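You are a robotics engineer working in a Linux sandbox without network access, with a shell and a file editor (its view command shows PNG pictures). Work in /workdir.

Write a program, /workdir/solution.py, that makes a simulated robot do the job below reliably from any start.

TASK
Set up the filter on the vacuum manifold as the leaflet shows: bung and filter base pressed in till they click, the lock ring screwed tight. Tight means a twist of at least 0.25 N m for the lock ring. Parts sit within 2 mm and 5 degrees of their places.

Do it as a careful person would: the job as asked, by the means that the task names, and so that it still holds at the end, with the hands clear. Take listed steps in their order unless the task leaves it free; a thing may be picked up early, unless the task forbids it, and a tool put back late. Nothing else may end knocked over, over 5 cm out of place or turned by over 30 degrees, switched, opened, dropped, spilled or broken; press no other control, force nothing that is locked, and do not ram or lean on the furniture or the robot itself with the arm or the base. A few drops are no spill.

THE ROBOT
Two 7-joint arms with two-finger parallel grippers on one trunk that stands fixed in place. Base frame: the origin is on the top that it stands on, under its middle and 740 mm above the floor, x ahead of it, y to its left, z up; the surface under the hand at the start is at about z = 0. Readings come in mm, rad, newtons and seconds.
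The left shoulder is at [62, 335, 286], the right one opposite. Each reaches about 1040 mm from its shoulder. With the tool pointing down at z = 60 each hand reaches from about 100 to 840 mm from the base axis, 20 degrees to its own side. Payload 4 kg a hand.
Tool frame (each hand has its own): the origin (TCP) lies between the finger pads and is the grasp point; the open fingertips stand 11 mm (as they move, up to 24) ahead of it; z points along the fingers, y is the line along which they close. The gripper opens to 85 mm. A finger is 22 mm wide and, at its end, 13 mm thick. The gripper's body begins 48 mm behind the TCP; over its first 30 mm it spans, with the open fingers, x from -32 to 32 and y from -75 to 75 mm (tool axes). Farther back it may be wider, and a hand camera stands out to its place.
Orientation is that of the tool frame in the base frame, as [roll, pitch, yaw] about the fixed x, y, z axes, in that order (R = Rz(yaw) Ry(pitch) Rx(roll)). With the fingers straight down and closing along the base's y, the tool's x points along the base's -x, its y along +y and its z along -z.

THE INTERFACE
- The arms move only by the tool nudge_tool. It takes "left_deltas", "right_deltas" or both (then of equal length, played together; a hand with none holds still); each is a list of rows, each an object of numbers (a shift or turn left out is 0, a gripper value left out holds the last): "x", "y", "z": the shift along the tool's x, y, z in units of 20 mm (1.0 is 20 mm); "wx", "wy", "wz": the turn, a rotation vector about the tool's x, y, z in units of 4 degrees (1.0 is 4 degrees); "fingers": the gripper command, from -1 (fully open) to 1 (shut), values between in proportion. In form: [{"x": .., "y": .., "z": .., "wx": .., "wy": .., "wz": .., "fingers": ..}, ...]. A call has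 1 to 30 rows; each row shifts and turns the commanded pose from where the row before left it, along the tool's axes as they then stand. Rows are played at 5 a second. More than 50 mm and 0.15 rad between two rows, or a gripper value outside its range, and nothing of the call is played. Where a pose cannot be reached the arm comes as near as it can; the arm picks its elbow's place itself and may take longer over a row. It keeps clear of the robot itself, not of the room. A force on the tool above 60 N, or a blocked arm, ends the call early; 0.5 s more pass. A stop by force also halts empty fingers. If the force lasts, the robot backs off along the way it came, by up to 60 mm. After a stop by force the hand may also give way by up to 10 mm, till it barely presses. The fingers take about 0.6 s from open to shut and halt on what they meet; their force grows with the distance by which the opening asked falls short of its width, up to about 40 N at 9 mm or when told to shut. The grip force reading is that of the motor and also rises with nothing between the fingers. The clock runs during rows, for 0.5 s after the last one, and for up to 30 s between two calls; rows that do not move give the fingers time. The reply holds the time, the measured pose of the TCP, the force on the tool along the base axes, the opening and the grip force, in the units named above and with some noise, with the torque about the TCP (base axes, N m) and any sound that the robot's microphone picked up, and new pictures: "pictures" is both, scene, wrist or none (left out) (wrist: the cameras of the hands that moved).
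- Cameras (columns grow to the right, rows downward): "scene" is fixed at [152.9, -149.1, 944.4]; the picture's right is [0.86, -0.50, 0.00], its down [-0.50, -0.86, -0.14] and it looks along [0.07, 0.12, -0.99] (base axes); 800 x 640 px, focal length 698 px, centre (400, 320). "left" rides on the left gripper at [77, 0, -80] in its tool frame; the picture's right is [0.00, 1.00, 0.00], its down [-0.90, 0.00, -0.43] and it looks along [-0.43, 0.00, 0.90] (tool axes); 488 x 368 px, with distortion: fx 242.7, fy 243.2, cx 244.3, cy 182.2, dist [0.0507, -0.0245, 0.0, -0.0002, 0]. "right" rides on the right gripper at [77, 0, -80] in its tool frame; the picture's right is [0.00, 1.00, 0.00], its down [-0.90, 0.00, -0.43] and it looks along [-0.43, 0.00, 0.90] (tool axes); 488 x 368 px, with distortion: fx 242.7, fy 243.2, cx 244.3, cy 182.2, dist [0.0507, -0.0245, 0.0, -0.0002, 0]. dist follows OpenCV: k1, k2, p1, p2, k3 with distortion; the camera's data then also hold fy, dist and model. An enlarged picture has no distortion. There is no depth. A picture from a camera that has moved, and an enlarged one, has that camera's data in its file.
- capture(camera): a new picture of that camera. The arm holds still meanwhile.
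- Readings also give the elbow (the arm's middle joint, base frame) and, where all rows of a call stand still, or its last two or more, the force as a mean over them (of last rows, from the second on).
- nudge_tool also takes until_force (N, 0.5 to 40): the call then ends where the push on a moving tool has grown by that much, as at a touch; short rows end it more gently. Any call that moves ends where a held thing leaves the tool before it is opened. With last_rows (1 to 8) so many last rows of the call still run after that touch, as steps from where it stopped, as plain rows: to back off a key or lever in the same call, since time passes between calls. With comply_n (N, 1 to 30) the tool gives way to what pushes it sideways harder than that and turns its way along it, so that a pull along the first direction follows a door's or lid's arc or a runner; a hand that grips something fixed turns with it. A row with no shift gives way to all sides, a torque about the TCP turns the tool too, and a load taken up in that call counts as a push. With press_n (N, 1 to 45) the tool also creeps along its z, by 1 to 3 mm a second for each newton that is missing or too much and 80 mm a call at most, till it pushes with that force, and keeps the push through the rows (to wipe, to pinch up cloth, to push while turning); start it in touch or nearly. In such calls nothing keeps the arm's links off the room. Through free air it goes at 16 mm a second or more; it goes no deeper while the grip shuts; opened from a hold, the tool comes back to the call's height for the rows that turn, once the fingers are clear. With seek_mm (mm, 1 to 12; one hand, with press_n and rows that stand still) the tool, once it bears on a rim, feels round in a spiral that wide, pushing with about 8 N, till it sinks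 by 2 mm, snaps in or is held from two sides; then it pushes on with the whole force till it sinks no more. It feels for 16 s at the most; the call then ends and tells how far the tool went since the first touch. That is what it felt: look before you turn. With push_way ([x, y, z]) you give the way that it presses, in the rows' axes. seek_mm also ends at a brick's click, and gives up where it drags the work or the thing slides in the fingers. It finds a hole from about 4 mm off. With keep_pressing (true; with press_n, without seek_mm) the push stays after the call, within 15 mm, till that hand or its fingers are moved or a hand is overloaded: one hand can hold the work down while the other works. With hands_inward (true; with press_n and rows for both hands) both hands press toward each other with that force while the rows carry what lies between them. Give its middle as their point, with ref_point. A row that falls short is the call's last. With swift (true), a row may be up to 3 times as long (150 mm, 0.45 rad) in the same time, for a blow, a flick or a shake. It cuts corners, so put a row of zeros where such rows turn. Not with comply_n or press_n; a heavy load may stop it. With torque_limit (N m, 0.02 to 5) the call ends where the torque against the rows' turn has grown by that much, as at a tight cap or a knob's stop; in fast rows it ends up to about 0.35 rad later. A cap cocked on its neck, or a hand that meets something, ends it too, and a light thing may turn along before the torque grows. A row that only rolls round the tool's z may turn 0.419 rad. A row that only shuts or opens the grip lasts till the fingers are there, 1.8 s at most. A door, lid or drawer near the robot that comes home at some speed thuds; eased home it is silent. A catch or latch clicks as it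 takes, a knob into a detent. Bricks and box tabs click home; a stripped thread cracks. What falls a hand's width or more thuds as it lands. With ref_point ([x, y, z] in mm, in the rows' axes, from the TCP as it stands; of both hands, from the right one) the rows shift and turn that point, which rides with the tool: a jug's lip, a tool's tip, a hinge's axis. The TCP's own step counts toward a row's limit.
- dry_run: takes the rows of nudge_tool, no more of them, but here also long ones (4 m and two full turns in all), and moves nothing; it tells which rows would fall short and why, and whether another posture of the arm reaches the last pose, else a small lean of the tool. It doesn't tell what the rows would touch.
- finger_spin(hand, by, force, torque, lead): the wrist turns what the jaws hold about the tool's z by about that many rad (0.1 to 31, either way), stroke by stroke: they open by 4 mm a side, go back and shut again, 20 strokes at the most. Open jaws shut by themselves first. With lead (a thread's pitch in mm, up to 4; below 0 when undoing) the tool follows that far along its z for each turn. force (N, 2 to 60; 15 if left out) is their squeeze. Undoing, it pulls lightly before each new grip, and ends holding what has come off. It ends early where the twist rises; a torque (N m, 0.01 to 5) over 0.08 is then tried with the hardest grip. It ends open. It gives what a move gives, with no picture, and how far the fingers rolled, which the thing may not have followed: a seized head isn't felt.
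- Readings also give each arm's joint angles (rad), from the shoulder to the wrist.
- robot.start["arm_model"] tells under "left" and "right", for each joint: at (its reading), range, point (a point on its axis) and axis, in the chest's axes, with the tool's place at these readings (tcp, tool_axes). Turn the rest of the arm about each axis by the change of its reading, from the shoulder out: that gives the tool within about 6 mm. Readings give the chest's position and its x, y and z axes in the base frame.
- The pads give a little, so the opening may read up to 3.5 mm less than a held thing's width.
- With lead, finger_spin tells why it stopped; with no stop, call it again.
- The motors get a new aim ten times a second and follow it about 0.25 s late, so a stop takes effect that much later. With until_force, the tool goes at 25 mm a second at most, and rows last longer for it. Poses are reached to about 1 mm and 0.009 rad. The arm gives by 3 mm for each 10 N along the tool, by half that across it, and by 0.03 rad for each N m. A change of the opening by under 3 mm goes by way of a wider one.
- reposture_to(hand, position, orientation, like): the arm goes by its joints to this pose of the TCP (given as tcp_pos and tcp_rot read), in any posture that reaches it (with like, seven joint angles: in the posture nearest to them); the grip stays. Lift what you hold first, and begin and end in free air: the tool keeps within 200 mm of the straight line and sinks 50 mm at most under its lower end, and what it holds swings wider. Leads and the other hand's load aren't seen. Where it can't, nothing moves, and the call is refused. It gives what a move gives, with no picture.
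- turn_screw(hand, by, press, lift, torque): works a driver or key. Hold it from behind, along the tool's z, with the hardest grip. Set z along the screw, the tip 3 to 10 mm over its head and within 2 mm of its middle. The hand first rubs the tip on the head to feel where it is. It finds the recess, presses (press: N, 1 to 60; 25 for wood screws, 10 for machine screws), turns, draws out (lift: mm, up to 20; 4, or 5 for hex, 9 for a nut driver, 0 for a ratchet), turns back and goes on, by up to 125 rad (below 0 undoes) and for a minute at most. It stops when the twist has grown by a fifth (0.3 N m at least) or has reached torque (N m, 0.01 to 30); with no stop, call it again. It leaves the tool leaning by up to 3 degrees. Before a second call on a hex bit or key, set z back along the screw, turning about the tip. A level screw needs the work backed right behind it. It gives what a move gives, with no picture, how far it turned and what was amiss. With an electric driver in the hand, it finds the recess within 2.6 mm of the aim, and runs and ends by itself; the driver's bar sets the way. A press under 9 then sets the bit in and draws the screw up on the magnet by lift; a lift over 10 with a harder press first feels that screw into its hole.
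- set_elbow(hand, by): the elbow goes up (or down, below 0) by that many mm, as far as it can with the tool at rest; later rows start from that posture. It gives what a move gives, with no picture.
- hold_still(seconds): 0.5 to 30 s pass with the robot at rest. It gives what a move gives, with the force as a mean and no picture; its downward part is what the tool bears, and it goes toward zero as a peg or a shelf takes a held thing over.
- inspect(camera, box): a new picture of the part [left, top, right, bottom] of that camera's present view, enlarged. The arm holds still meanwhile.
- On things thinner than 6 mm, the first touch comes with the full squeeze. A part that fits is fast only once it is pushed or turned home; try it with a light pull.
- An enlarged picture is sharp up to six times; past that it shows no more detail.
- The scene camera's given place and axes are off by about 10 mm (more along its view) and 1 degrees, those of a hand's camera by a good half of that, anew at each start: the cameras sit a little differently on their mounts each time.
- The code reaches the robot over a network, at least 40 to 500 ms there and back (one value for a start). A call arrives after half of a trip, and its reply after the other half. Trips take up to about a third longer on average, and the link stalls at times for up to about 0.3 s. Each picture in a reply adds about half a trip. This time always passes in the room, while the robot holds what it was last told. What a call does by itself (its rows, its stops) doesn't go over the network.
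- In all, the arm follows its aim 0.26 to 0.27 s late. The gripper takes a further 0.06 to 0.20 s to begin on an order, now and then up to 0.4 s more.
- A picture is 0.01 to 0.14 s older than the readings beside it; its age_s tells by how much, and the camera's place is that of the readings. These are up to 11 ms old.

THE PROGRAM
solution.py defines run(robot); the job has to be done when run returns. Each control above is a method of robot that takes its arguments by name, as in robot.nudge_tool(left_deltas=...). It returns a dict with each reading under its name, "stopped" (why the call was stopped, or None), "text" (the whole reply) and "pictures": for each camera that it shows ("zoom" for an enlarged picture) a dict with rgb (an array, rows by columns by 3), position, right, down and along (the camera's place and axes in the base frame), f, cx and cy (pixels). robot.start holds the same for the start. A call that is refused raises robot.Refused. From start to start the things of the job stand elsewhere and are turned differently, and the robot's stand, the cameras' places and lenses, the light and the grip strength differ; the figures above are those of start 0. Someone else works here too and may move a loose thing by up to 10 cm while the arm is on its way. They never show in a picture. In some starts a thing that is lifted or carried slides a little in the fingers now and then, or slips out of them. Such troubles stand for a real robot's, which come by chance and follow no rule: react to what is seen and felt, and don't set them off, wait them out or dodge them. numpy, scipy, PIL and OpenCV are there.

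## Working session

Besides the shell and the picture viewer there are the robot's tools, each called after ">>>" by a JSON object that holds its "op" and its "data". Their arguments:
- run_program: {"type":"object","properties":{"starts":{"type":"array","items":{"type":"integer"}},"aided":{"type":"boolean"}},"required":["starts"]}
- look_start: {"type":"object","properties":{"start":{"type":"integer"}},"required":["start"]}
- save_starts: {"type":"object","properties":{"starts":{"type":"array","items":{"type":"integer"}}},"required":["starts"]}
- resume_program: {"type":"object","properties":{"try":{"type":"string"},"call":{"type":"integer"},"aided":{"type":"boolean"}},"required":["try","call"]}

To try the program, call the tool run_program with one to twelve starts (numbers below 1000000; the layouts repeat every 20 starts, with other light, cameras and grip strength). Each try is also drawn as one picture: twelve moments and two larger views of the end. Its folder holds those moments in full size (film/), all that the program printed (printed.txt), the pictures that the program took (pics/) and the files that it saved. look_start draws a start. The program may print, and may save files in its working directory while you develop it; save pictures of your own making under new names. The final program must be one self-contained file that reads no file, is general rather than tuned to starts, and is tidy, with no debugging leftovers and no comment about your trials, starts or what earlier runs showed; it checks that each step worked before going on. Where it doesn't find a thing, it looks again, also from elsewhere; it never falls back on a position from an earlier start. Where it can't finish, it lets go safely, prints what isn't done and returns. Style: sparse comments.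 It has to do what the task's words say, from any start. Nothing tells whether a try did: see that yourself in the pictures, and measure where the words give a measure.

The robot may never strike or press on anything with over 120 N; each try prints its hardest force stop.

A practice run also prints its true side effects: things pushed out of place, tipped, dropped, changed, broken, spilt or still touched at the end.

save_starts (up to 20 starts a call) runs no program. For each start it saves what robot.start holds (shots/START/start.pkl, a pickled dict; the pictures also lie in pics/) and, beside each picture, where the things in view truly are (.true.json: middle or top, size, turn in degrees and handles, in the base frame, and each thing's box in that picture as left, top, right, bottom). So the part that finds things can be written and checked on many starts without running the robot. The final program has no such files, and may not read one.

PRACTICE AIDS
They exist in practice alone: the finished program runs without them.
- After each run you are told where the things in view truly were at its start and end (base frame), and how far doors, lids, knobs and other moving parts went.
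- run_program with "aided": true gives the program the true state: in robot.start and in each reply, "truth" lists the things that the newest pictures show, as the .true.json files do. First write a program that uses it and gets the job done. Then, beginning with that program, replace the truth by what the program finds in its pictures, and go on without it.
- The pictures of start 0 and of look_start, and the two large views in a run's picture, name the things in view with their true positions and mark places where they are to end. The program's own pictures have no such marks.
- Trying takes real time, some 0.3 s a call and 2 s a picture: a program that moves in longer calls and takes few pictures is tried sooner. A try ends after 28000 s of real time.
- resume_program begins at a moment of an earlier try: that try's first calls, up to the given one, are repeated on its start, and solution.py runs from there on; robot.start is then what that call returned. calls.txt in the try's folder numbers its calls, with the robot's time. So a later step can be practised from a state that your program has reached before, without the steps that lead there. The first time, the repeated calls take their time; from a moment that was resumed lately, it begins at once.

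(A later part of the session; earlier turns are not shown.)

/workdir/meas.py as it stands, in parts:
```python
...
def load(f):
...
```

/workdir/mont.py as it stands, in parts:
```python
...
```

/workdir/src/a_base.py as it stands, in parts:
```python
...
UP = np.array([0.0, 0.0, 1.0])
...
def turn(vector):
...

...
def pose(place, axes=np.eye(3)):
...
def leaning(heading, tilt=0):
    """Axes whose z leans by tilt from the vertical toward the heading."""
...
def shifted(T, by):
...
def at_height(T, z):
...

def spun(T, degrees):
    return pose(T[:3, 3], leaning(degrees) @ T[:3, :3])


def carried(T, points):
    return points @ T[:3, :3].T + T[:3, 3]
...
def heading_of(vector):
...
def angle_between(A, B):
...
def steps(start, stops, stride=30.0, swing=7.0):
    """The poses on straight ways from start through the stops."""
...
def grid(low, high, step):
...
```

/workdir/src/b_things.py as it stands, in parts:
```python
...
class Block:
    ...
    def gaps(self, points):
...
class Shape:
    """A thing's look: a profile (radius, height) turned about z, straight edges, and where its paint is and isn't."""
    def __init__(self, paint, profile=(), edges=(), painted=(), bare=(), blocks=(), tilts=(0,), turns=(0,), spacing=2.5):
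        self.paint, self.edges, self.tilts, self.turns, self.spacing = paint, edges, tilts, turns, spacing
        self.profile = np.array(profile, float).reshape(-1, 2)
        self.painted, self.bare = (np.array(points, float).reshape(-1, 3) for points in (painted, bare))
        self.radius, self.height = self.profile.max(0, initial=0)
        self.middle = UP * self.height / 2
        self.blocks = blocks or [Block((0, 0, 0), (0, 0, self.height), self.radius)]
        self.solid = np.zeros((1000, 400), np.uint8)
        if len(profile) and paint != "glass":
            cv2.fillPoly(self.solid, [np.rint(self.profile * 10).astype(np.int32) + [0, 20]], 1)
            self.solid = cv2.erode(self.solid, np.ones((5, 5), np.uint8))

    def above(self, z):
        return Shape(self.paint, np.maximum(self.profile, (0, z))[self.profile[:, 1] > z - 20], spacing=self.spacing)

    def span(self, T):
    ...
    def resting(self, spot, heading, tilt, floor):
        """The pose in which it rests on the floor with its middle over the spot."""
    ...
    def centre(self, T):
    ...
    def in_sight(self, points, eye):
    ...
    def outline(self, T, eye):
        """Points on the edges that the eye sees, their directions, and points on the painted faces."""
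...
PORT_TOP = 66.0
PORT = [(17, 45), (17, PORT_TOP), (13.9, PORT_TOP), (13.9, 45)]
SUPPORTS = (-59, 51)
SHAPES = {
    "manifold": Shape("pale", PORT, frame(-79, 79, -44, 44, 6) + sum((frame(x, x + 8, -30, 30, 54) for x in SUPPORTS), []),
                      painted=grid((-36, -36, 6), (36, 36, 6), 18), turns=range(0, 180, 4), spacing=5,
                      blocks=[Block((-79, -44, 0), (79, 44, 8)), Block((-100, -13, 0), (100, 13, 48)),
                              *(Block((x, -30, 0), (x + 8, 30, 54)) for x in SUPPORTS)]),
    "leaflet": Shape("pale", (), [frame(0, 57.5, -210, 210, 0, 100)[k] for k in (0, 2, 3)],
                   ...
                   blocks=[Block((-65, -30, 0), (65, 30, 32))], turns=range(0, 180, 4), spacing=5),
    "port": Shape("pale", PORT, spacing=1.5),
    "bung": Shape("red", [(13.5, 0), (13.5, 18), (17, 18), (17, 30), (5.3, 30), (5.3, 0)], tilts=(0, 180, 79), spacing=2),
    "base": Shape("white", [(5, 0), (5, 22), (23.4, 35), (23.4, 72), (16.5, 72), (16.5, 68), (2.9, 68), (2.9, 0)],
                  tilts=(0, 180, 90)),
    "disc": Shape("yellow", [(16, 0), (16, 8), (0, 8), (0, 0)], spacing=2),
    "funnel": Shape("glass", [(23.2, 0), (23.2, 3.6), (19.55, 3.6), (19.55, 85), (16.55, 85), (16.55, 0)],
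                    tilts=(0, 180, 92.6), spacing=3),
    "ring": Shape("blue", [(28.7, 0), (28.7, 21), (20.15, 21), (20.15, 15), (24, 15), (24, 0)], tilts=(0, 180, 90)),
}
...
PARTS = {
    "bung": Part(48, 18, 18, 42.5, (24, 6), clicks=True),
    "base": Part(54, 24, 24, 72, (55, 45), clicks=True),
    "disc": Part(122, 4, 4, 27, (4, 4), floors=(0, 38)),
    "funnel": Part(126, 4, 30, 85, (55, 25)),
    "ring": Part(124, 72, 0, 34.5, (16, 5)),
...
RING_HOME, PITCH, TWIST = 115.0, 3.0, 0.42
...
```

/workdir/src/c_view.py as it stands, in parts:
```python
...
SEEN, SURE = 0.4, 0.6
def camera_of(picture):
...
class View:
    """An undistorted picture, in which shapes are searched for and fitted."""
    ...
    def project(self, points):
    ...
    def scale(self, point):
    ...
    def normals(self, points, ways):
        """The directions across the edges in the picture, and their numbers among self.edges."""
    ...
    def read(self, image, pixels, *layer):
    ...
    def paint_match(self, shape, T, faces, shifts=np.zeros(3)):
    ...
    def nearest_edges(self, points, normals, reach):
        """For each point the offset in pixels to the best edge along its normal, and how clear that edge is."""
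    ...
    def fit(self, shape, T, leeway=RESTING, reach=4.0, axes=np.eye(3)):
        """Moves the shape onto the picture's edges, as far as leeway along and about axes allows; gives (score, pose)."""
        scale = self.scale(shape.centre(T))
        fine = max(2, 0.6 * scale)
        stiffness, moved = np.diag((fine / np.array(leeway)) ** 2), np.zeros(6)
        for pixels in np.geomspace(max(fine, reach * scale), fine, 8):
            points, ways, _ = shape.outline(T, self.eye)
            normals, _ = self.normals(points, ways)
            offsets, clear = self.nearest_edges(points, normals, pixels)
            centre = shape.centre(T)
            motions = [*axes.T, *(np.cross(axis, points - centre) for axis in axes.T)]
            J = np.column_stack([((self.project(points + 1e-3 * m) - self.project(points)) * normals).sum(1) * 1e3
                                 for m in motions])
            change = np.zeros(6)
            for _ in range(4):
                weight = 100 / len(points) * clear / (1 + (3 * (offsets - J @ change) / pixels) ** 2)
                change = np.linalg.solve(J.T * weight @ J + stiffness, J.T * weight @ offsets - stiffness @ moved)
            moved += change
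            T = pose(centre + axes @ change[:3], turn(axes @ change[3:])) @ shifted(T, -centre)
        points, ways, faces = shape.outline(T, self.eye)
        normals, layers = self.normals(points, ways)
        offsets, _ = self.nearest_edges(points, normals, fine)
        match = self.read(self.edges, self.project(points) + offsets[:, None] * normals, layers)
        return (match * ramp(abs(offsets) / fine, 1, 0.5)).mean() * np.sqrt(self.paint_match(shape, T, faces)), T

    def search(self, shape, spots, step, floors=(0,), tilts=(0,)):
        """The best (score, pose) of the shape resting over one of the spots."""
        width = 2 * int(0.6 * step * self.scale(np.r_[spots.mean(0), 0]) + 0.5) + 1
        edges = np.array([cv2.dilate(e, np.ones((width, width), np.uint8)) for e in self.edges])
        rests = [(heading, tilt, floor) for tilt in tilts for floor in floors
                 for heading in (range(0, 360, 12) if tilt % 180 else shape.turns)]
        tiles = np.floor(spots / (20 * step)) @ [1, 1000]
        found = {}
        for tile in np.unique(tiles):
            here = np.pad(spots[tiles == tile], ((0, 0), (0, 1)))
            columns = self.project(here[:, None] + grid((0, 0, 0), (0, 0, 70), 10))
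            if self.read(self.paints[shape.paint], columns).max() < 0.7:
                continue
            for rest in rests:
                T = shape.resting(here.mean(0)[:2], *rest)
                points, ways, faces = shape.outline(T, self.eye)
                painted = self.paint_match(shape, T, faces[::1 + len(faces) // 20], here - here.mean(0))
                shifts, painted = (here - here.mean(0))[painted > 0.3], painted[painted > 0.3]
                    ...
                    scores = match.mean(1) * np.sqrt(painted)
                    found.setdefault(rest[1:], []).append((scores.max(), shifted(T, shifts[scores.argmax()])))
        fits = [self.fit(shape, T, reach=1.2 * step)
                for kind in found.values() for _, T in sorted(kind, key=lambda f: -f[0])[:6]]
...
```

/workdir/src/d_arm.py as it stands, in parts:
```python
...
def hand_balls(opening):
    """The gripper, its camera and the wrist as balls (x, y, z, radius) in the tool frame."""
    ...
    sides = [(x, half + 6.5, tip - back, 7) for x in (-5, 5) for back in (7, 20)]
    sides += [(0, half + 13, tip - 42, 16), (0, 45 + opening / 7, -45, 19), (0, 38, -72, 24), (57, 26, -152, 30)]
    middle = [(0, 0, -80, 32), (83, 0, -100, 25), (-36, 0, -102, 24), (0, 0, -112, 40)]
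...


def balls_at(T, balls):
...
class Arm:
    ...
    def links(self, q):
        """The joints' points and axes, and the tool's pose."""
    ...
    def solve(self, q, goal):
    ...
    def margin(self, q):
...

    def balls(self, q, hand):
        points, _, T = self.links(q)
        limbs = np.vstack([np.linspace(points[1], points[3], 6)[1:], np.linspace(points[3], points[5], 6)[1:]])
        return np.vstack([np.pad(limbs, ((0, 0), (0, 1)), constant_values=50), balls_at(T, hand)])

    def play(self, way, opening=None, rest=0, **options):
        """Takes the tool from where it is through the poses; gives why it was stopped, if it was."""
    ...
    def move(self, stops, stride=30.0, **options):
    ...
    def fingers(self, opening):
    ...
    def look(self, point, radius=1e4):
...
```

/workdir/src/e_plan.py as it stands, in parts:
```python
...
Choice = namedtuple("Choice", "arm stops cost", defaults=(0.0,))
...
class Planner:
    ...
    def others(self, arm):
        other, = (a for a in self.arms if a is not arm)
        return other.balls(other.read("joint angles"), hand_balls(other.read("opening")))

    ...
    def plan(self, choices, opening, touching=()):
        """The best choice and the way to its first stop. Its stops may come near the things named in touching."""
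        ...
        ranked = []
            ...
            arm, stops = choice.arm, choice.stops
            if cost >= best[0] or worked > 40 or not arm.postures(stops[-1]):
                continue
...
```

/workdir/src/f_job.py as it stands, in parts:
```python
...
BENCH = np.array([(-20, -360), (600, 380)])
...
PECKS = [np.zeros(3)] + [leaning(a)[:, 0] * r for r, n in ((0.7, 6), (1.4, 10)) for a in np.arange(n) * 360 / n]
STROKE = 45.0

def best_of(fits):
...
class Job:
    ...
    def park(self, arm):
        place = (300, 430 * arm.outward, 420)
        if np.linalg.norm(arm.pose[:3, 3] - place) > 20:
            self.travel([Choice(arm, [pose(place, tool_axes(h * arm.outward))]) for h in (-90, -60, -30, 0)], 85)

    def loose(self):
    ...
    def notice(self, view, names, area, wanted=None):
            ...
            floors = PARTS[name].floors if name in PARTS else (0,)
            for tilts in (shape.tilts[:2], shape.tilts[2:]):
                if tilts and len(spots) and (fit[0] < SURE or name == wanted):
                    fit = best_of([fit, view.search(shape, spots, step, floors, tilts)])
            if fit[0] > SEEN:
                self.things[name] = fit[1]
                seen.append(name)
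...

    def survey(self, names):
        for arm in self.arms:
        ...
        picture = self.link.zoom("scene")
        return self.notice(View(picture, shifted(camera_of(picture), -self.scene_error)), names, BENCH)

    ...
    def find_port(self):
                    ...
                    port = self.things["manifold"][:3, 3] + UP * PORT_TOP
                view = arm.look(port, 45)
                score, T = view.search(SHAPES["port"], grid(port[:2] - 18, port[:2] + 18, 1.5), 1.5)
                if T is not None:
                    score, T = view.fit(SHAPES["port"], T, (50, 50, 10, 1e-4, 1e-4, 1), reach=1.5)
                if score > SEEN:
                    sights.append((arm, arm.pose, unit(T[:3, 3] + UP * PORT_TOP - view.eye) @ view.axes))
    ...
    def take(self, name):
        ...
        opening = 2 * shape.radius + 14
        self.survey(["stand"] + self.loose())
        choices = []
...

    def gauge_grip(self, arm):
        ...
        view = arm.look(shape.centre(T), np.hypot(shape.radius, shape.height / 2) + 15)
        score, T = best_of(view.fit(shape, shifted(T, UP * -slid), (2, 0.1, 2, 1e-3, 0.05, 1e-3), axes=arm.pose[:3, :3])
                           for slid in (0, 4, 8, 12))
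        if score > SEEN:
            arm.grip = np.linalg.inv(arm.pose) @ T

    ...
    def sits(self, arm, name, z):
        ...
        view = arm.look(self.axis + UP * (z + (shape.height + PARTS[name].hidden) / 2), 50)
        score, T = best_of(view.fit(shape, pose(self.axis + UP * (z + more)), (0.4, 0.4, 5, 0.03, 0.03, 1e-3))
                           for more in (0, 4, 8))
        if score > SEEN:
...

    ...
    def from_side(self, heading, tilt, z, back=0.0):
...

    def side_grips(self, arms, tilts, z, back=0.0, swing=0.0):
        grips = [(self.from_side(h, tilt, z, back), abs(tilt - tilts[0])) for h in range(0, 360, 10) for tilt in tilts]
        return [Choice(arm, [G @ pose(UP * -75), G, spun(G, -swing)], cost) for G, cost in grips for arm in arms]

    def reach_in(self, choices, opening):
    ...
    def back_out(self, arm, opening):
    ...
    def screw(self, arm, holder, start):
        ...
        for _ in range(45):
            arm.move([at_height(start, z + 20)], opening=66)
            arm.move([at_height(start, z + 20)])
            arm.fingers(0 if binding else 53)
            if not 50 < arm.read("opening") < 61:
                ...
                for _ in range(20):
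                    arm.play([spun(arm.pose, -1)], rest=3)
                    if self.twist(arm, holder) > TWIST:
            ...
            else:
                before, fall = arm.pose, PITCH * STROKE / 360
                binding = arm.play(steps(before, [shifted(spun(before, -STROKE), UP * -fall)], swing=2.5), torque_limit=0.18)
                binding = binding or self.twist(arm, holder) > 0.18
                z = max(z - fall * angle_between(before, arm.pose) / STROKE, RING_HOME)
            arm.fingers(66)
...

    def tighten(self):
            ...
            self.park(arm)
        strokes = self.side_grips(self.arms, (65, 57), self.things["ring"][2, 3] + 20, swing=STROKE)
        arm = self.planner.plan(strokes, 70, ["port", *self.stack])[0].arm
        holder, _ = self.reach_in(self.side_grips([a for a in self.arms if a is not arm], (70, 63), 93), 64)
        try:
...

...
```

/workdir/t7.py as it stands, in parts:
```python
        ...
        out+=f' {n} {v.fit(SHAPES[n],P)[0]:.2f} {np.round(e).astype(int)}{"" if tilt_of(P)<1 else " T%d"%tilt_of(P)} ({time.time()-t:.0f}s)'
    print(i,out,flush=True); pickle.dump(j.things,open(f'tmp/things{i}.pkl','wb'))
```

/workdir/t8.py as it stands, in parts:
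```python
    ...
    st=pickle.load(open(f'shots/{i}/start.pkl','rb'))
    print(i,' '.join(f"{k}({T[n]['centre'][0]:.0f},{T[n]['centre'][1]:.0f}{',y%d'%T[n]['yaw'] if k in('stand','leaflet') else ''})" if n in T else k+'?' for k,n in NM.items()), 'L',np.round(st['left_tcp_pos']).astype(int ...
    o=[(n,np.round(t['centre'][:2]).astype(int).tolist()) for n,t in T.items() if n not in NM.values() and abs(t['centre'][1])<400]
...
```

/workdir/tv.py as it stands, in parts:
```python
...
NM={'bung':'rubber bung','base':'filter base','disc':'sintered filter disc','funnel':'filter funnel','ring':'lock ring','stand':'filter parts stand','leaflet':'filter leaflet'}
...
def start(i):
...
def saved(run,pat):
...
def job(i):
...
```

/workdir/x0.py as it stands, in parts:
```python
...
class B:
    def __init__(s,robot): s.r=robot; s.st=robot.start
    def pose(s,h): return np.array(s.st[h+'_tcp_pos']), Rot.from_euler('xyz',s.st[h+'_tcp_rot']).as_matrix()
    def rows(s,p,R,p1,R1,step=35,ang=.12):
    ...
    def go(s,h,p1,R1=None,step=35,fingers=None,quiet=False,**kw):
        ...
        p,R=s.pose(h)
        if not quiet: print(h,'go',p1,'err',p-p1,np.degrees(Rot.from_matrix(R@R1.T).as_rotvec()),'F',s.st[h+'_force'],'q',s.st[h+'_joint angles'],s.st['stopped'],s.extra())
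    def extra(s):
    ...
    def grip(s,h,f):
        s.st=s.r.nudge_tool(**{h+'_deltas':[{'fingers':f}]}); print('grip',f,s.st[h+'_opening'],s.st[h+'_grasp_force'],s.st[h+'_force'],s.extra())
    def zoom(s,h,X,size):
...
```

```bash
cd /workdir && python3 - <<'E'
s=open('src/c_view.py').read()
s=s.replace('''            T = pose(centre + axes @ change[:3], turn(axes @ change[3:])) @ shifted(T, -centre)
        points, ways, faces = shape.outline(T, self.eye)
''','''            T = pose(centre + axes @ change[:3], turn(axes @ change[3:])) @ shifted(T, -centre)
        return self.rate(shape, T, fine), T

    def rate(self, shape, T, fine):
        points, ways, faces = shape.outline(T, self.eye)
''').replace("np.sqrt(self.paint_match(shape, T, faces)), T\n","np.sqrt(self.paint_match(shape, T, faces))\n")
s=s.replace('''                    found.setdefault(rest[1:], []).append((scores.max(), shifted(T, shifts[scores.argmax()])))
''','''                    for _ in range(3):
                        best = shifts[scores.argmax()]
                        found.setdefault(rest[1:], []).append((scores.max(), shifted(T, best)))
                        scores = scores * (np.linalg.norm(shifts - best, axis=1) > 1.5 * step)
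''')
open('src/c_view.py','w').write(s)
E
cat > t12.py <<'E'
from tv import *
from scipy.optimize import minimize
j=job(16)
errs=[pose([8.14,6.23,-6.58],turn(np.radians([-0.26,-0.15,-0.22]))),pose([-2.29,2.93,-5.09],turn(np.radians([0.05,0.48,-0.21])))]
def views(name):
    for n,p,cam,Ts,truth,arms in saved('033',name):
        k=int(np.argmin([np.linalg.norm(a[0][:3,3]-cam[:3,3]) for a in arms])); yield n,p,View(p,camera_of(p)@errs[k]),Ts[0],arms[k]
def circles(v,T,cs,reach=0.8):
    # per circle: least-squares change of r and z that lays it on the edges
    out=[]
    for r,z in cs:
        a=np.linspace(0,2*np.pi,180,endpoint=False); o=np.column_stack([np.cos(a),np.sin(a),0*a]); P=o*r+UP*z
        vis=SH.in_sight(P,carried(np.linalg.inv(T),v.eye)); 
        if vis.sum()<20: continue
        P=carried(T,P[vis]); o=o[vis]@T[:3,:3].T; w=np.cross(T[:3,2],o); N,_=v.normals(P,w); sc=v.scale(P.mean(0))
        off,cl=v.nearest_edges(P,N,reach*sc); J=np.column_stack([((v.project(P+.01*m)-v.project(P))*N).sum(1)*100 for m in(o,T[:3,2])])
        d=np.zeros(2)
        for _ in range(6): W=cl/(1+((off-J@d)/.6)**2); d=np.linalg.solve(J.T*W@J+np.eye(2),J.T*W@off)
        out.append(f'({r+d[0]:.2f},{z+d[1]:.2f}) n{W.sum():.0f}')
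    return out
for name,cs in (('bung',[(17,30),(17,18),(12.5,0),(13.5,2),(6.5,30),(5.3,28.5)]),('base',[(23.4,72),(23.4,35),(16.5,72),(16.5,68),(2.9,68),(17,72)]),('disc',[(16,1),(16,7),(15,8),(15.5,0.5)]),('funnel',[(19.55,85),(16.55,85),(23.2,0),(23.2,3.6),(16.55,0),(19.55,3.6)]),('ring',[(28.7,21),(28.7,0),(20.15,21),(20.15,15),(24,0)])):
    SH=Shape('glass',[(1,0),(1,1)]) if name=='funnel' else SHAPES[name]
    if name=='disc': SH=SHAPES[name]=Shape('yellow',[(16,1),(16,7),(0,7),(0,1)],spacing=2)
    if name=='bung': SH=SHAPES[name]=Shape('red',[(12.5,0),(13.5,2),(13.5, 18), (17, 18), (17, 30), (6.5, 30), (5.3, 0)],spacing=2)
    L=list(views(name))[-3:]
    n,p,v,T,(H,g)=L[0]; s,T=v.fit(SHAPES[name],T,reach=1.5); print(name,'near',round(s,2),T[:3,3],circles(v,T,cs))
    n,p,v,T,(H,g)=L[1]; T=H@g; s,T1=v.fit(SHAPES[name],T,(.3,.3,1e-3,1e-4,1e-4,1e-4),reach=1.0); print('   hand',round(s,2),(T1[:3,3]-T[:3,3])@H[:3,:3],circles(v,T1,cs))
    for lw in ((.05,.3,3,1e-4,1e-4,1e-4),(2,.3,3,1e-4,1e-4,1e-4),(2,.3,3,1e-4,.05,1e-4)):
        s,T1=v.fit(SHAPES[name],T,lw,reach=1.0,axes=H[:3,:3]); print('        ',round(s,2),(T1[:3,3]-T[:3,3])@H[:3,:3],round(angle_between(T,T1),1))
E
OMP_NUM_THREADS=1 python3 t12.py; sed -i 's/for prof in (.*/for prof in ([(17,66),(14.1,66)],[(16.9,66),(14.1,66)],[(17,66),(14.25,66)],[(16.85,66),(14.2,66)]):/' t11.py;  OMP_NUM_THREADS=1 python3 t11.py 033
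```

```text
bung near 0.77 [216.42 109.3   -0.  ] ['(16.93,29.90) n154', '(16.89,17.69) n72', '(13.34,2.42) n11', '(6.54,30.00) n131', '(5.31,28.80) n175']
   hand 0.5 [-0.28  0.43 -0.  ] ['(16.97,29.98) n128', '(16.82,17.85) n51', '(11.93,0.40) n10', '(12.76,1.91) n25', '(6.47,30.24) n108', '(5.35,28.88) n156']
         0.49 [-0.    0.39 -0.42] 0.0
         0.51 [-0.53  0.44  0.26] 0.0
         0.64 [-1.81  0.39  1.04] 1.4
base near 0.73 [246.68  10.22   0.  ] ['(23.46,72.06) n148', '(23.48,36.03) n73', '(16.38,70.82) n167', '(16.55,67.70) n77', '(2.81,68.07) n175', '(17.07,72.54) n87']
   hand 0.53 [0.18 0.26 0.  ] ['(23.43,71.92) n87', '(23.54,35.86) n68', '(16.72,72.48) n65', '(16.68,67.44) n58', '(2.85,67.93) n138', '(17.33,71.90) n108']
         0.53 [0.   0.26 0.28] 0.0
         0.53 [0.19 0.27 0.1 ] 0.0
         0.53 [0.02 0.27 0.11] 0.1
disc near 0.83 [ 311.99 -150.75   38.  ] ['(15.82,0.41) n66', '(15.87,7.00) n147', '(15.22,8.10) n74']
   hand 0.71 [-0.03  0.2   0.  ] ['(15.95,0.90) n68', '(15.90,6.95) n116', '(15.15,7.96) n119', '(15.70,0.40) n19']
         0.71 [-0.01  0.2   0.03] 0.0
         0.71 [-0.39  0.16  0.63] 0.0
         0.71 [-0.31  0.16  0.54] 0.2
funnel near 0.61 [344.45 217.55  -0.  ] ['(19.62,84.80) n135', '(16.52,84.75) n129', '(23.20,0.20) n88', '(23.43,4.04) n88', '(16.48,1.24) n113', '(19.40,4.64) n53']
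   hand 0.47 [-0.01  0.29  0.  ] ['(19.53,84.88) n129', '(16.47,84.87) n137', '(23.08,0.50) n74', '(23.60,4.16) n71', '(16.49,1.94) n94', '(19.33,4.47) n38']
         0.46 [-0.    0.3   0.11] 0.0
         0.53 [-0.53  0.31  0.63] 0.0
         0.58 [-1.06  0.33  0.47] 0.5
ring near 0.69 [428.56  12.7    0.  ] ['(28.73,20.86) n98', '(28.69,0.22) n44', '(20.19,20.93) n120', '(20.24,15.00) n19', '(24.27,0.65) n46']
   hand 0.57 [ 0.15  0.37 -0.  ] ['(28.67,20.84) n99', '(28.50,-0.22) n45', '(20.26,20.68) n111', '(20.18,15.10) n21', '(24.29,0.78) n51']
         0.59 [-0.    0.38  0.32] 0.0
         0.59 [-0.04  0.38  0.36] 0.0
         0.62 [-0.43  0.35  0.64] 0.8
[(17, 66), (14.1, 66)] [349.97  70.06  66.  ] [0.17 0.08 0.04 0.03 0.05 0.06 0.19 0.08 0.07 0.18 0.16 0.11] 
   [(0.73, -6.1), (0.8, -6.8), (0.82, -8.5), (0.84, -8.8), (0.77, -7.6), (0.68, -6.0), (0.71, -2.3), (0.67, -3.0), (0.79, -4.0), (0.84, -4.5), (0.79, -4.7), (0.79, -3.0)] [(array([ 8.08,  6.15, -6.75]), array([-0.29, -0.13, -0.26])), (array([-2.63,  3.63, -4.84]), array([ 0.26,  0.59, -0.18]))]
[(16.9, 66), (14.1, 66)] [349.99  70.05  66.  ] [0.17 0.09 0.04 0.03 0.07 0.06 0.18 0.08 0.07 0.18 0.16 0.1 ] 
   [(0.73, -5.4), (0.81, -6.1), (0.82, -7.8), (0.84, -8.1), (0.78, -7.2), (0.68, -5.4), (0.71, -1.6), (0.67, -2.5), (0.79, -3.5), (0.84, -4.0), (0.8, -4.0), (0.8, -2.0)] [(array([ 7.97,  6.12, -6.82]), array([-0.3 , -0.1 , -0.27])), (array([-2.5 ,  3.58, -4.92]), array([ 0.25,  0.56, -0.16]))]
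[(17, 66), (14.25, 66)] [350.    70.05  66.  ] [0.17 0.09 0.05 0.04 0.09 0.05 0.16 0.08 0.06 0.18 0.16 0.1 ] 
   [(0.74, -7.8), (0.81, -8.2), (0.82, -9.0), (0.84, -9.2), (0.76, -8.5), (0.69, -7.6), (0.71, -4.0), (0.67, -4.7), (0.8, -4.7), (0.84, -5.1), (0.81, -5.2), (0.79, -4.0)] [(array([ 7.91,  6.1 , -6.86]), array([-0.31, -0.08, -0.28])), (array([-2.45,  3.55, -4.97]), array([ 0.24,  0.55, -0.16]))]
[(16.85, 66), (14.2, 66)] [350.01  70.05  66.  ] [0.16 0.09 0.05 0.05 0.1  0.05 0.16 0.07 0.06 0.19 0.16 0.1 ] 
   [(0.74, -6.2), (0.81, -6.5), (0.82, -7.9), (0.84, -8.2), (0.76, -7.6), (0.7, -6.2), (0.71, -2.4), (0.65, -3.3), (0.8, -3.8), (0.84, -4.2), (0.82, -4.1), (0.8, -2.5)] [(array([ 7.88,  6.09, -6.87]), array([-0.31, -0.07, -0.28])), (array([-2.41,  3.52, -5.  ]), array([ 0.23,  0.54, -0.16]))]
```

```bash
cd /workdir && python3 - <<'E'
def sub(f,*pairs):
    s=open(f).read()
    for a,b in pairs:
        assert s.count(a)==1,(f,a,s.count(a)); s=s.replace(a,b)
    open(f,'w').write(s)
open('ed.py','w').write('''def sub(f,*pairs):
    s=open(f).read()
    for a,b in pairs:
        assert s.count(a)==1,(f,a,s.count(a)); s=s.replace(a,b)
    open(f,'w').write(s)
''')
sub('src/b_things.py',
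('PORT = [(17, 45), (17, PORT_TOP), (13.9, PORT_TOP), (13.9, 45)]','PORT = [(16.95, PORT_TOP), (14.2, PORT_TOP)]'),
('Shape("pale", PORT, spacing=1.5)','Shape("pale", PORT, spacing=1.2)'),
('''Shape("red", [(13.5, 0), (13.5, 18), (17, 18), (17, 30), (5.3, 30), (5.3, 0)], tilts=(0, 180, 79), spacing=2),''',
 '''Shape("red", [(12, 0), (13.5, 3), (13.5, 18), (16.95, 18), (16.95, 30), (6.5, 30), (5.3, 28.8), (5.3, 0)],
                  tilts=(0, 180, 77), spacing=2),'''),
('[(5, 0), (5, 22), (23.4, 35), (23.4, 72), (16.5, 72), (16.5, 68), (2.9, 68), (2.9, 0)]','[(5, 0), (5, 22), (23.45, 36), (23.45, 72), (17.1, 72), (16.5, 68), (2.85, 68), (2.85, 0)]'),
('[(16, 0), (16, 8), (0, 8), (0, 0)]','[(15.9, 0.8), (15.9, 7), (15.2, 8), (0, 8), (0, 0.8)]'),
('[(23.2, 0), (23.2, 3.6), (19.55, 3.6), (19.55, 85), (16.55, 85), (16.55, 0)]','[(23.3, 0.3), (23.3, 4), (19.55, 4), (19.55, 85), (16.5, 85), (16.5, 1.2)]'),
('(20.15, 21), (20.15, 15), (24, 15), (24, 0)]','(20.2, 21), (20.2, 15), (24.2, 15), (24.2, 0)]'),
('''Shape(self.paint, np.maximum(self.profile, (0, z))[self.profile[:, 1] > z - 20], spacing=self.spacing)''',
 '''Shape(self.paint, profile[shown | np.roll(shown, 1) | np.roll(shown, -1)], spacing=self.spacing)'''),
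('''    def above(self, z):
''','''    def above(self, z):
        profile, shown = np.maximum(self.profile, (0, z)), self.profile[:, 1] > z
'''),
('if len(profile) and paint != "glass":','if len(profile) > 2 and paint != "glass":'),
)
sub('src/d_arm.py',
('(0, half + 13, tip - 42, 16), (0, 45 + opening / 7, -45, 19), (0, 38, -72, 24)','(0, half + 13, tip - 42, 14), (0, 49 + opening / 7, -42, 15), (0, 25, -45, 19), (0, 40, -72, 23)'),
('''    def balls(self, q, hand):
        points, _, T = self.links(q)
''','''    def balls(self, q, hand, T=None):
        points, _, modelled = self.links(q)
'''),
('balls_at(T, hand)])','balls_at(modelled if T is None else T, hand)])'))
sub('src/e_plan.py',
('hand_balls(other.read("opening")))','hand_balls(other.read("opening")), other.pose)'),
('worked > 40','worked > 15'))
sub('src/f_job.py',
('(300, 430 * arm.outward, 420)','(430, 440 * arm.outward, 410)'),
('for h in (-90, -60, -30, 0)]','for h in (-60, -30, 0)]'),
('''            for tilts in (shape.tilts[:2], shape.tilts[2:]):
                if tilts and len(spots) and (fit[0] < SURE or name == wanted):
                    fit = best_of([fit, view.search(shape, spots, step, floors, tilts)])
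            if fit[0] > SEEN:
''','''            aside = name in self.things and name != wanted
            for tilts in (shape.tilts[:2], () if aside else shape.tilts[2:]):
                if tilts and len(spots) and (fit[0] < SURE or (name == wanted and name in PARTS and 0 in tilts)):
                    found = view.search(shape, spots, step, floors, tilts)
                    fit = fit if aside and found[0] < SURE else best_of([fit, found])
            if fit[0] > SEEN:
'''),
('def survey(self, names):','def survey(self, names, wanted=None):'),
('names, BENCH)','names, BENCH, wanted)'),
('self.survey(["stand"] + self.loose())','self.survey(["stand"] + self.loose(), name)'),
('''                view = arm.look(port, 45)
                score, T = view.search(SHAPES["port"], grid(port[:2] - 18, port[:2] + 18, 1.5), 1.5)
                if T is not None:
                    score, T = view.fit(SHAPES["port"], T, (50, 50, 10, 1e-4, 1e-4, 1), reach=1.5)
''','''                view = arm.look(port, 36)
                score, T = view.search(SHAPES["port"], grid(port[:2] - 18, port[:2] + 18, 1.5), 1.5, (-8, -4, 0, 4, 8))
                if T is not None:
                    score, T = view.fit(SHAPES["port"], T, (50, 50, 30, 1e-4, 1e-4, 1), reach=1.2)
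'''),
('''        score, T = best_of(view.fit(shape, shifted(T, UP * -slid), (2, 0.1, 2, 1e-3, 0.05, 1e-3), axes=arm.pose[:3, :3])
                           for slid in (0, 4, 8, 12))
''','''        score, T = best_of(view.fit(shape, shifted(T, UP * -slid), (0.05, 0.3, 3, 1e-4, 1e-4, 1e-4), 1.2, arm.pose[:3, :3])
                           for slid in range(0, 13, 2))
'''),
('''(0.4, 0.4, 5, 0.03, 0.03, 1e-3))
                           for more in (0, 4, 8))''','''(0.3, 0.3, 5, 0.01, 0.01, 1e-3), 1.5)
                           for more in range(0, 11, 2))'''),
('''    def side_grips(self, arms, tilts, z, back=0.0, swing=0.0):
        grips = [(self.from_side(h, tilt, z, back), abs(tilt - tilts[0])) for h in range(0, 360, 10) for tilt in tilts]
        return [Choice(arm, [G @ pose(UP * -75), G, spun(G, -swing)], cost) for G, cost in grips for arm in arms]
''','''    def screwed(self, T, degrees):
        """The pose after a right-hand turn down the stack's thread."""
        return pose(self.axis - UP * PITCH * degrees / 360, leaning(-degrees)) @ shifted(T, -self.axis)

    def side_grips(self, arms, tilts, z, back=0.0, swings=()):
        grips = [(self.from_side(h, tilt, z, back), abs(tilt - tilts[0])) for h in range(0, 360, 10) for tilt in tilts]
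        return [Choice(arm, [G @ pose(UP * -75), G, *(self.screwed(G, s) for s in swings)], cost)
                for G, cost in grips for arm in arms]
'''),
('''            arm.move([at_height(start, z + 20)], opening=66)
            arm.move([at_height(start, z + 20)])
''','''            begin = at_height(start, z + RING_GRIP)
            arm.move([self.screwed(begin, angle_between(begin, arm.pose) * k) for k in (0.75, 0.5, 0.25, 0)], opening=66)
            arm.move([begin])
'''),
('arm.play([spun(arm.pose, -1)], rest=3)','arm.play([self.screwed(arm.pose, 1)], rest=3)'),
('''                before, fall = arm.pose, PITCH * STROKE / 360
                binding = arm.play(steps(before, [shifted(spun(before, -STROKE), UP * -fall)], swing=2.5), torque_limit=0.18)
''','''                binding = arm.play([self.screwed(arm.pose, a) for a in np.linspace(0, STROKE, 19)[1:]], torque_limit=0.18)
'''),
('z - fall * angle_between(before, arm.pose) / STROKE','z - PITCH * angle_between(begin, arm.pose) / 360'),
('''self.things["ring"][2, 3] + 20, swing=STROKE)''','''RING_HOME + RING_GRIP + 3, 8, np.linspace(0, STROKE, 4))'''),
('(70, 63), 93), 64)','(72, 65), 90), 64)'),
('STROKE = 45.0','STROKE, RING_GRIP = 45.0, 25.0'),
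)
s=open('src/a_base.py').read()
s=s.replace('''def spun(T, degrees):
    return pose(T[:3, 3], leaning(degrees) @ T[:3, :3])


''','')
open('src/a_base.py','w').write(s)
E
cat > fake.py <<'E'
from tv import *
class Fake:
    """kinematics only"""
    class Refused(Exception): pass
    def __init__(s,i): s.start,s.T=start(i); s.r=dict(s.start); s.cmd={}
    def bind(s,j): s.arms={a.side:a for a in j.arms}; s.cmd={k:a.pose for k,a in s.arms.items()}
    def set(s,h,T,q):
        s.cmd[h]=T; s.r.update({h+'_tcp_pos':T[:3,3],h+'_tcp_rot':Rotation.from_matrix(T[:3,:3]).as_euler('xyz'),h+'_joint angles':q})
    def nudge_tool(s,**k):
        h='left' if 'left_deltas' in k else 'right'; a=s.arms[h]; T=s.cmd[h]; q=np.array(s.r[h+'_joint angles'])
        for r in k[h+'_deltas']:
            T=T@pose([20*r.get(x,0) for x in 'xyz'],turn([np.radians(4*r.get('w'+x,0)) for x in 'xyz'])); q=a.solve(q,T)
            if a.margin(q)<0: print('  LIMIT',h,q)
            if 'fingers' in r: s.r[h+'_opening']=max((1-r['fingers'])*42.5,s.width)
        s.set(h,T,q); return dict(s.r,text='',stopped=None)
    width=0
    def reposture_to(s,hand,position,orientation,like):
        s.set(hand,pose(position,Rotation.from_euler('xyz',orientation).as_matrix()),np.array(like)); return dict(s.r,text='',stopped=None)
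def desc(T): return f"h{heading_of(np.cross(T[:3,1],-UP)):.0f}/t{np.degrees(np.arcsin(np.clip(T[2,0],-1,1))):.0f}"
def setup(i):
    r=Fake(i); j=Job(r); r.bind(j); th=pickle.load(open(f'tmp/things{i}.pkl','rb')); T=r.T
    off=np.r_[SHAPES['stand'].centre(th['stand'])[:2]-T[NM['stand']]['centre'][:2],0]
    L=T[NM['leaflet']]; A=leaning(L['yaw']+90); j.things['leaflet']=pose(np.r_[L['centre'][:2],0]-A[:,0]*96.5,A)
    j.things['manifold']=shifted(th['manifold'],-off); j.things['stand']=shifted(th['stand'],-off); j.axis=j.things['manifold'][:3,3]; j.things['port']=pose(j.axis)
    for n in PARTS: j.things[n]=SHAPES[n].resting(np.array(T[NM[n]]['centre'][:2]),0,180*(n=='base' and i==5),38*(n=='disc'))
    return r,j
E
cat > t13.py <<'E'
from fake import *
for i in map(int,sys.argv[1:]):
    r,j=setup(i); t=time.time(); out=f'{i} port {j.axis[:2].round()} '
    try:
        for a in j.arms: j.park(a)
        for n in PARTS: j.things[n]=pose(j.axis+UP*PARTS[n].seat); j.stack.append(n)
        strokes=j.side_grips(j.arms,(65,57),RING_HOME+RING_GRIP+3,8,np.linspace(0,STROKE,4))
        c=j.planner.plan(strokes,70,['port',*j.stack])[0]; arm=c.arm; out+=f'first {arm.side} {desc(c.stops[1])} '
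        h,G=j.reach_in(j.side_grips([a for a in j.arms if a is not arm],(72,65),90),64); h.fingers(47); out+=f'hold {desc(G)} m{h.margin(h.read("joint angles")):.2f} '
        _,G=j.reach_in([c for c in strokes if c.arm is arm],72); gaps=[];ms=[]
        for k in range(10):
            arm.move([j.screwed(shifted(G,-3*UP),5*k)]); B=arm.balls(arm.read('joint angles'),hand_balls(66),arm.pose); O=j.planner.others(arm); gaps.append((cdist(B[:,:3],O[:,:3])-B[:,3:]-O[:,3]).min()); ms.append(arm.margin(arm.read('joint angles')))
        out+=f'screw {desc(G)} gap {min(gaps):.0f} m{min(ms):.2f} '
        j.back_out(arm,72); j.park(arm); j.back_out(h,64); j.park(h)
        a,G=j.reach_in(j.side_grips(j.arms,(60,),80,back=24),46); out+=f'click {a.side} {desc(G)}'
    except Failed as e: out+='FAILED '+str(e)
    print(out,f'{time.time()-t:.0f}s',flush=True)
E
export OMP_NUM_THREADS=1; (python3 t13.py 0 1 2 3 4 5 6 7 8 9 > tmp/o1 2>&1 & python3 t13.py 10 11 12 13 14 15 16 17 18 19 > tmp/o2 2>&1; wait); cat tmp/o1 tmp/o2
```

```text
0 port [353. -34.] first left h-100/t65 hold h120/t72 m0.52 screw h-90/t57 gap 2 m0.07 click right h100/t60 27s
1 port [351.  69.] first left h-90/t65 hold h120/t72 m0.63 screw h-90/t65 gap 3 m0.18 click right h110/t60 34s
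2 port [348. -31.] first left h-100/t65 hold h120/t72 m0.58 screw h-90/t65 gap 3 m0.20 click right h110/t60 33s
3 port [350.  69.] first left h-100/t57 hold h120/t72 m0.49 screw h-90/t65 gap 3 m0.18 click right h110/t60 35s
4 port [300. 120.] first left h-110/t57 hold h130/t72 m0.33 FAILED there is no free way for the hand 12s
5 port [295.  86.] first left h-120/t65 FAILED there is no free way for the hand 15s
6 port [250. -29.] first left h-120/t57 hold h130/t72 m0.52 FAILED there is no free way for the hand 16s
7 port [348.  71.] first left h-100/t65 hold h120/t72 m0.32 screw h-90/t57 gap 2 m0.07 click right h110/t60 27s
8 port [349.  69.] first left h-100/t57 hold h120/t72 m0.50 screw h-90/t57 gap 2 m0.06 click right h110/t60 25s
9 port [347. -23.] first left h-100/t57 hold h110/t65 m0.48 FAILED there is no free way for the hand 21s
10 port [348.  71.] first left h-100/t65 hold h120/t72 m0.32 screw h-90/t65 gap 3 m0.17 click left h-100/t60 26s
11 port [347. -30.] first left h-100/t65 hold h120/t72 m0.53 screw h-90/t65 gap 3 m0.19 click right h110/t60 28s
12 port [347. -29.] first right h140/t65 hold h-130/t72 m0.43 FAILED there is no free way for the hand 21s
13 port [347.  70.] first left h-100/t57 hold h130/t72 m0.47 FAILED there is no free way for the hand 25s
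14 port [347.  71.] first left h-100/t65 hold h120/t72 m0.43 screw h-90/t57 gap 2 m0.10 click right h110/t60 32s
15 port [350. -30.] first right h140/t65 hold h-120/t72 m0.74 screw h140/t65 gap 2 m0.25 click right h100/t60 25s
16 port [346.  69.] first right h150/t57 hold h-120/t65 m0.52 FAILED there is no free way for the hand 23s
17 port [344.  70.] first left h-100/t65 hold h130/t72 m0.52 FAILED there is no free way for the hand 17s
18 port [352.  71.] first left h-110/t57 hold h120/t72 m0.46 screw h-90/t57 gap 2 m0.18 click right h110/t60 23s
19 port [298.  20.] first left h-110/t57 hold h130/t65 m0.50 FAILED there is no free way for the hand 19s
```

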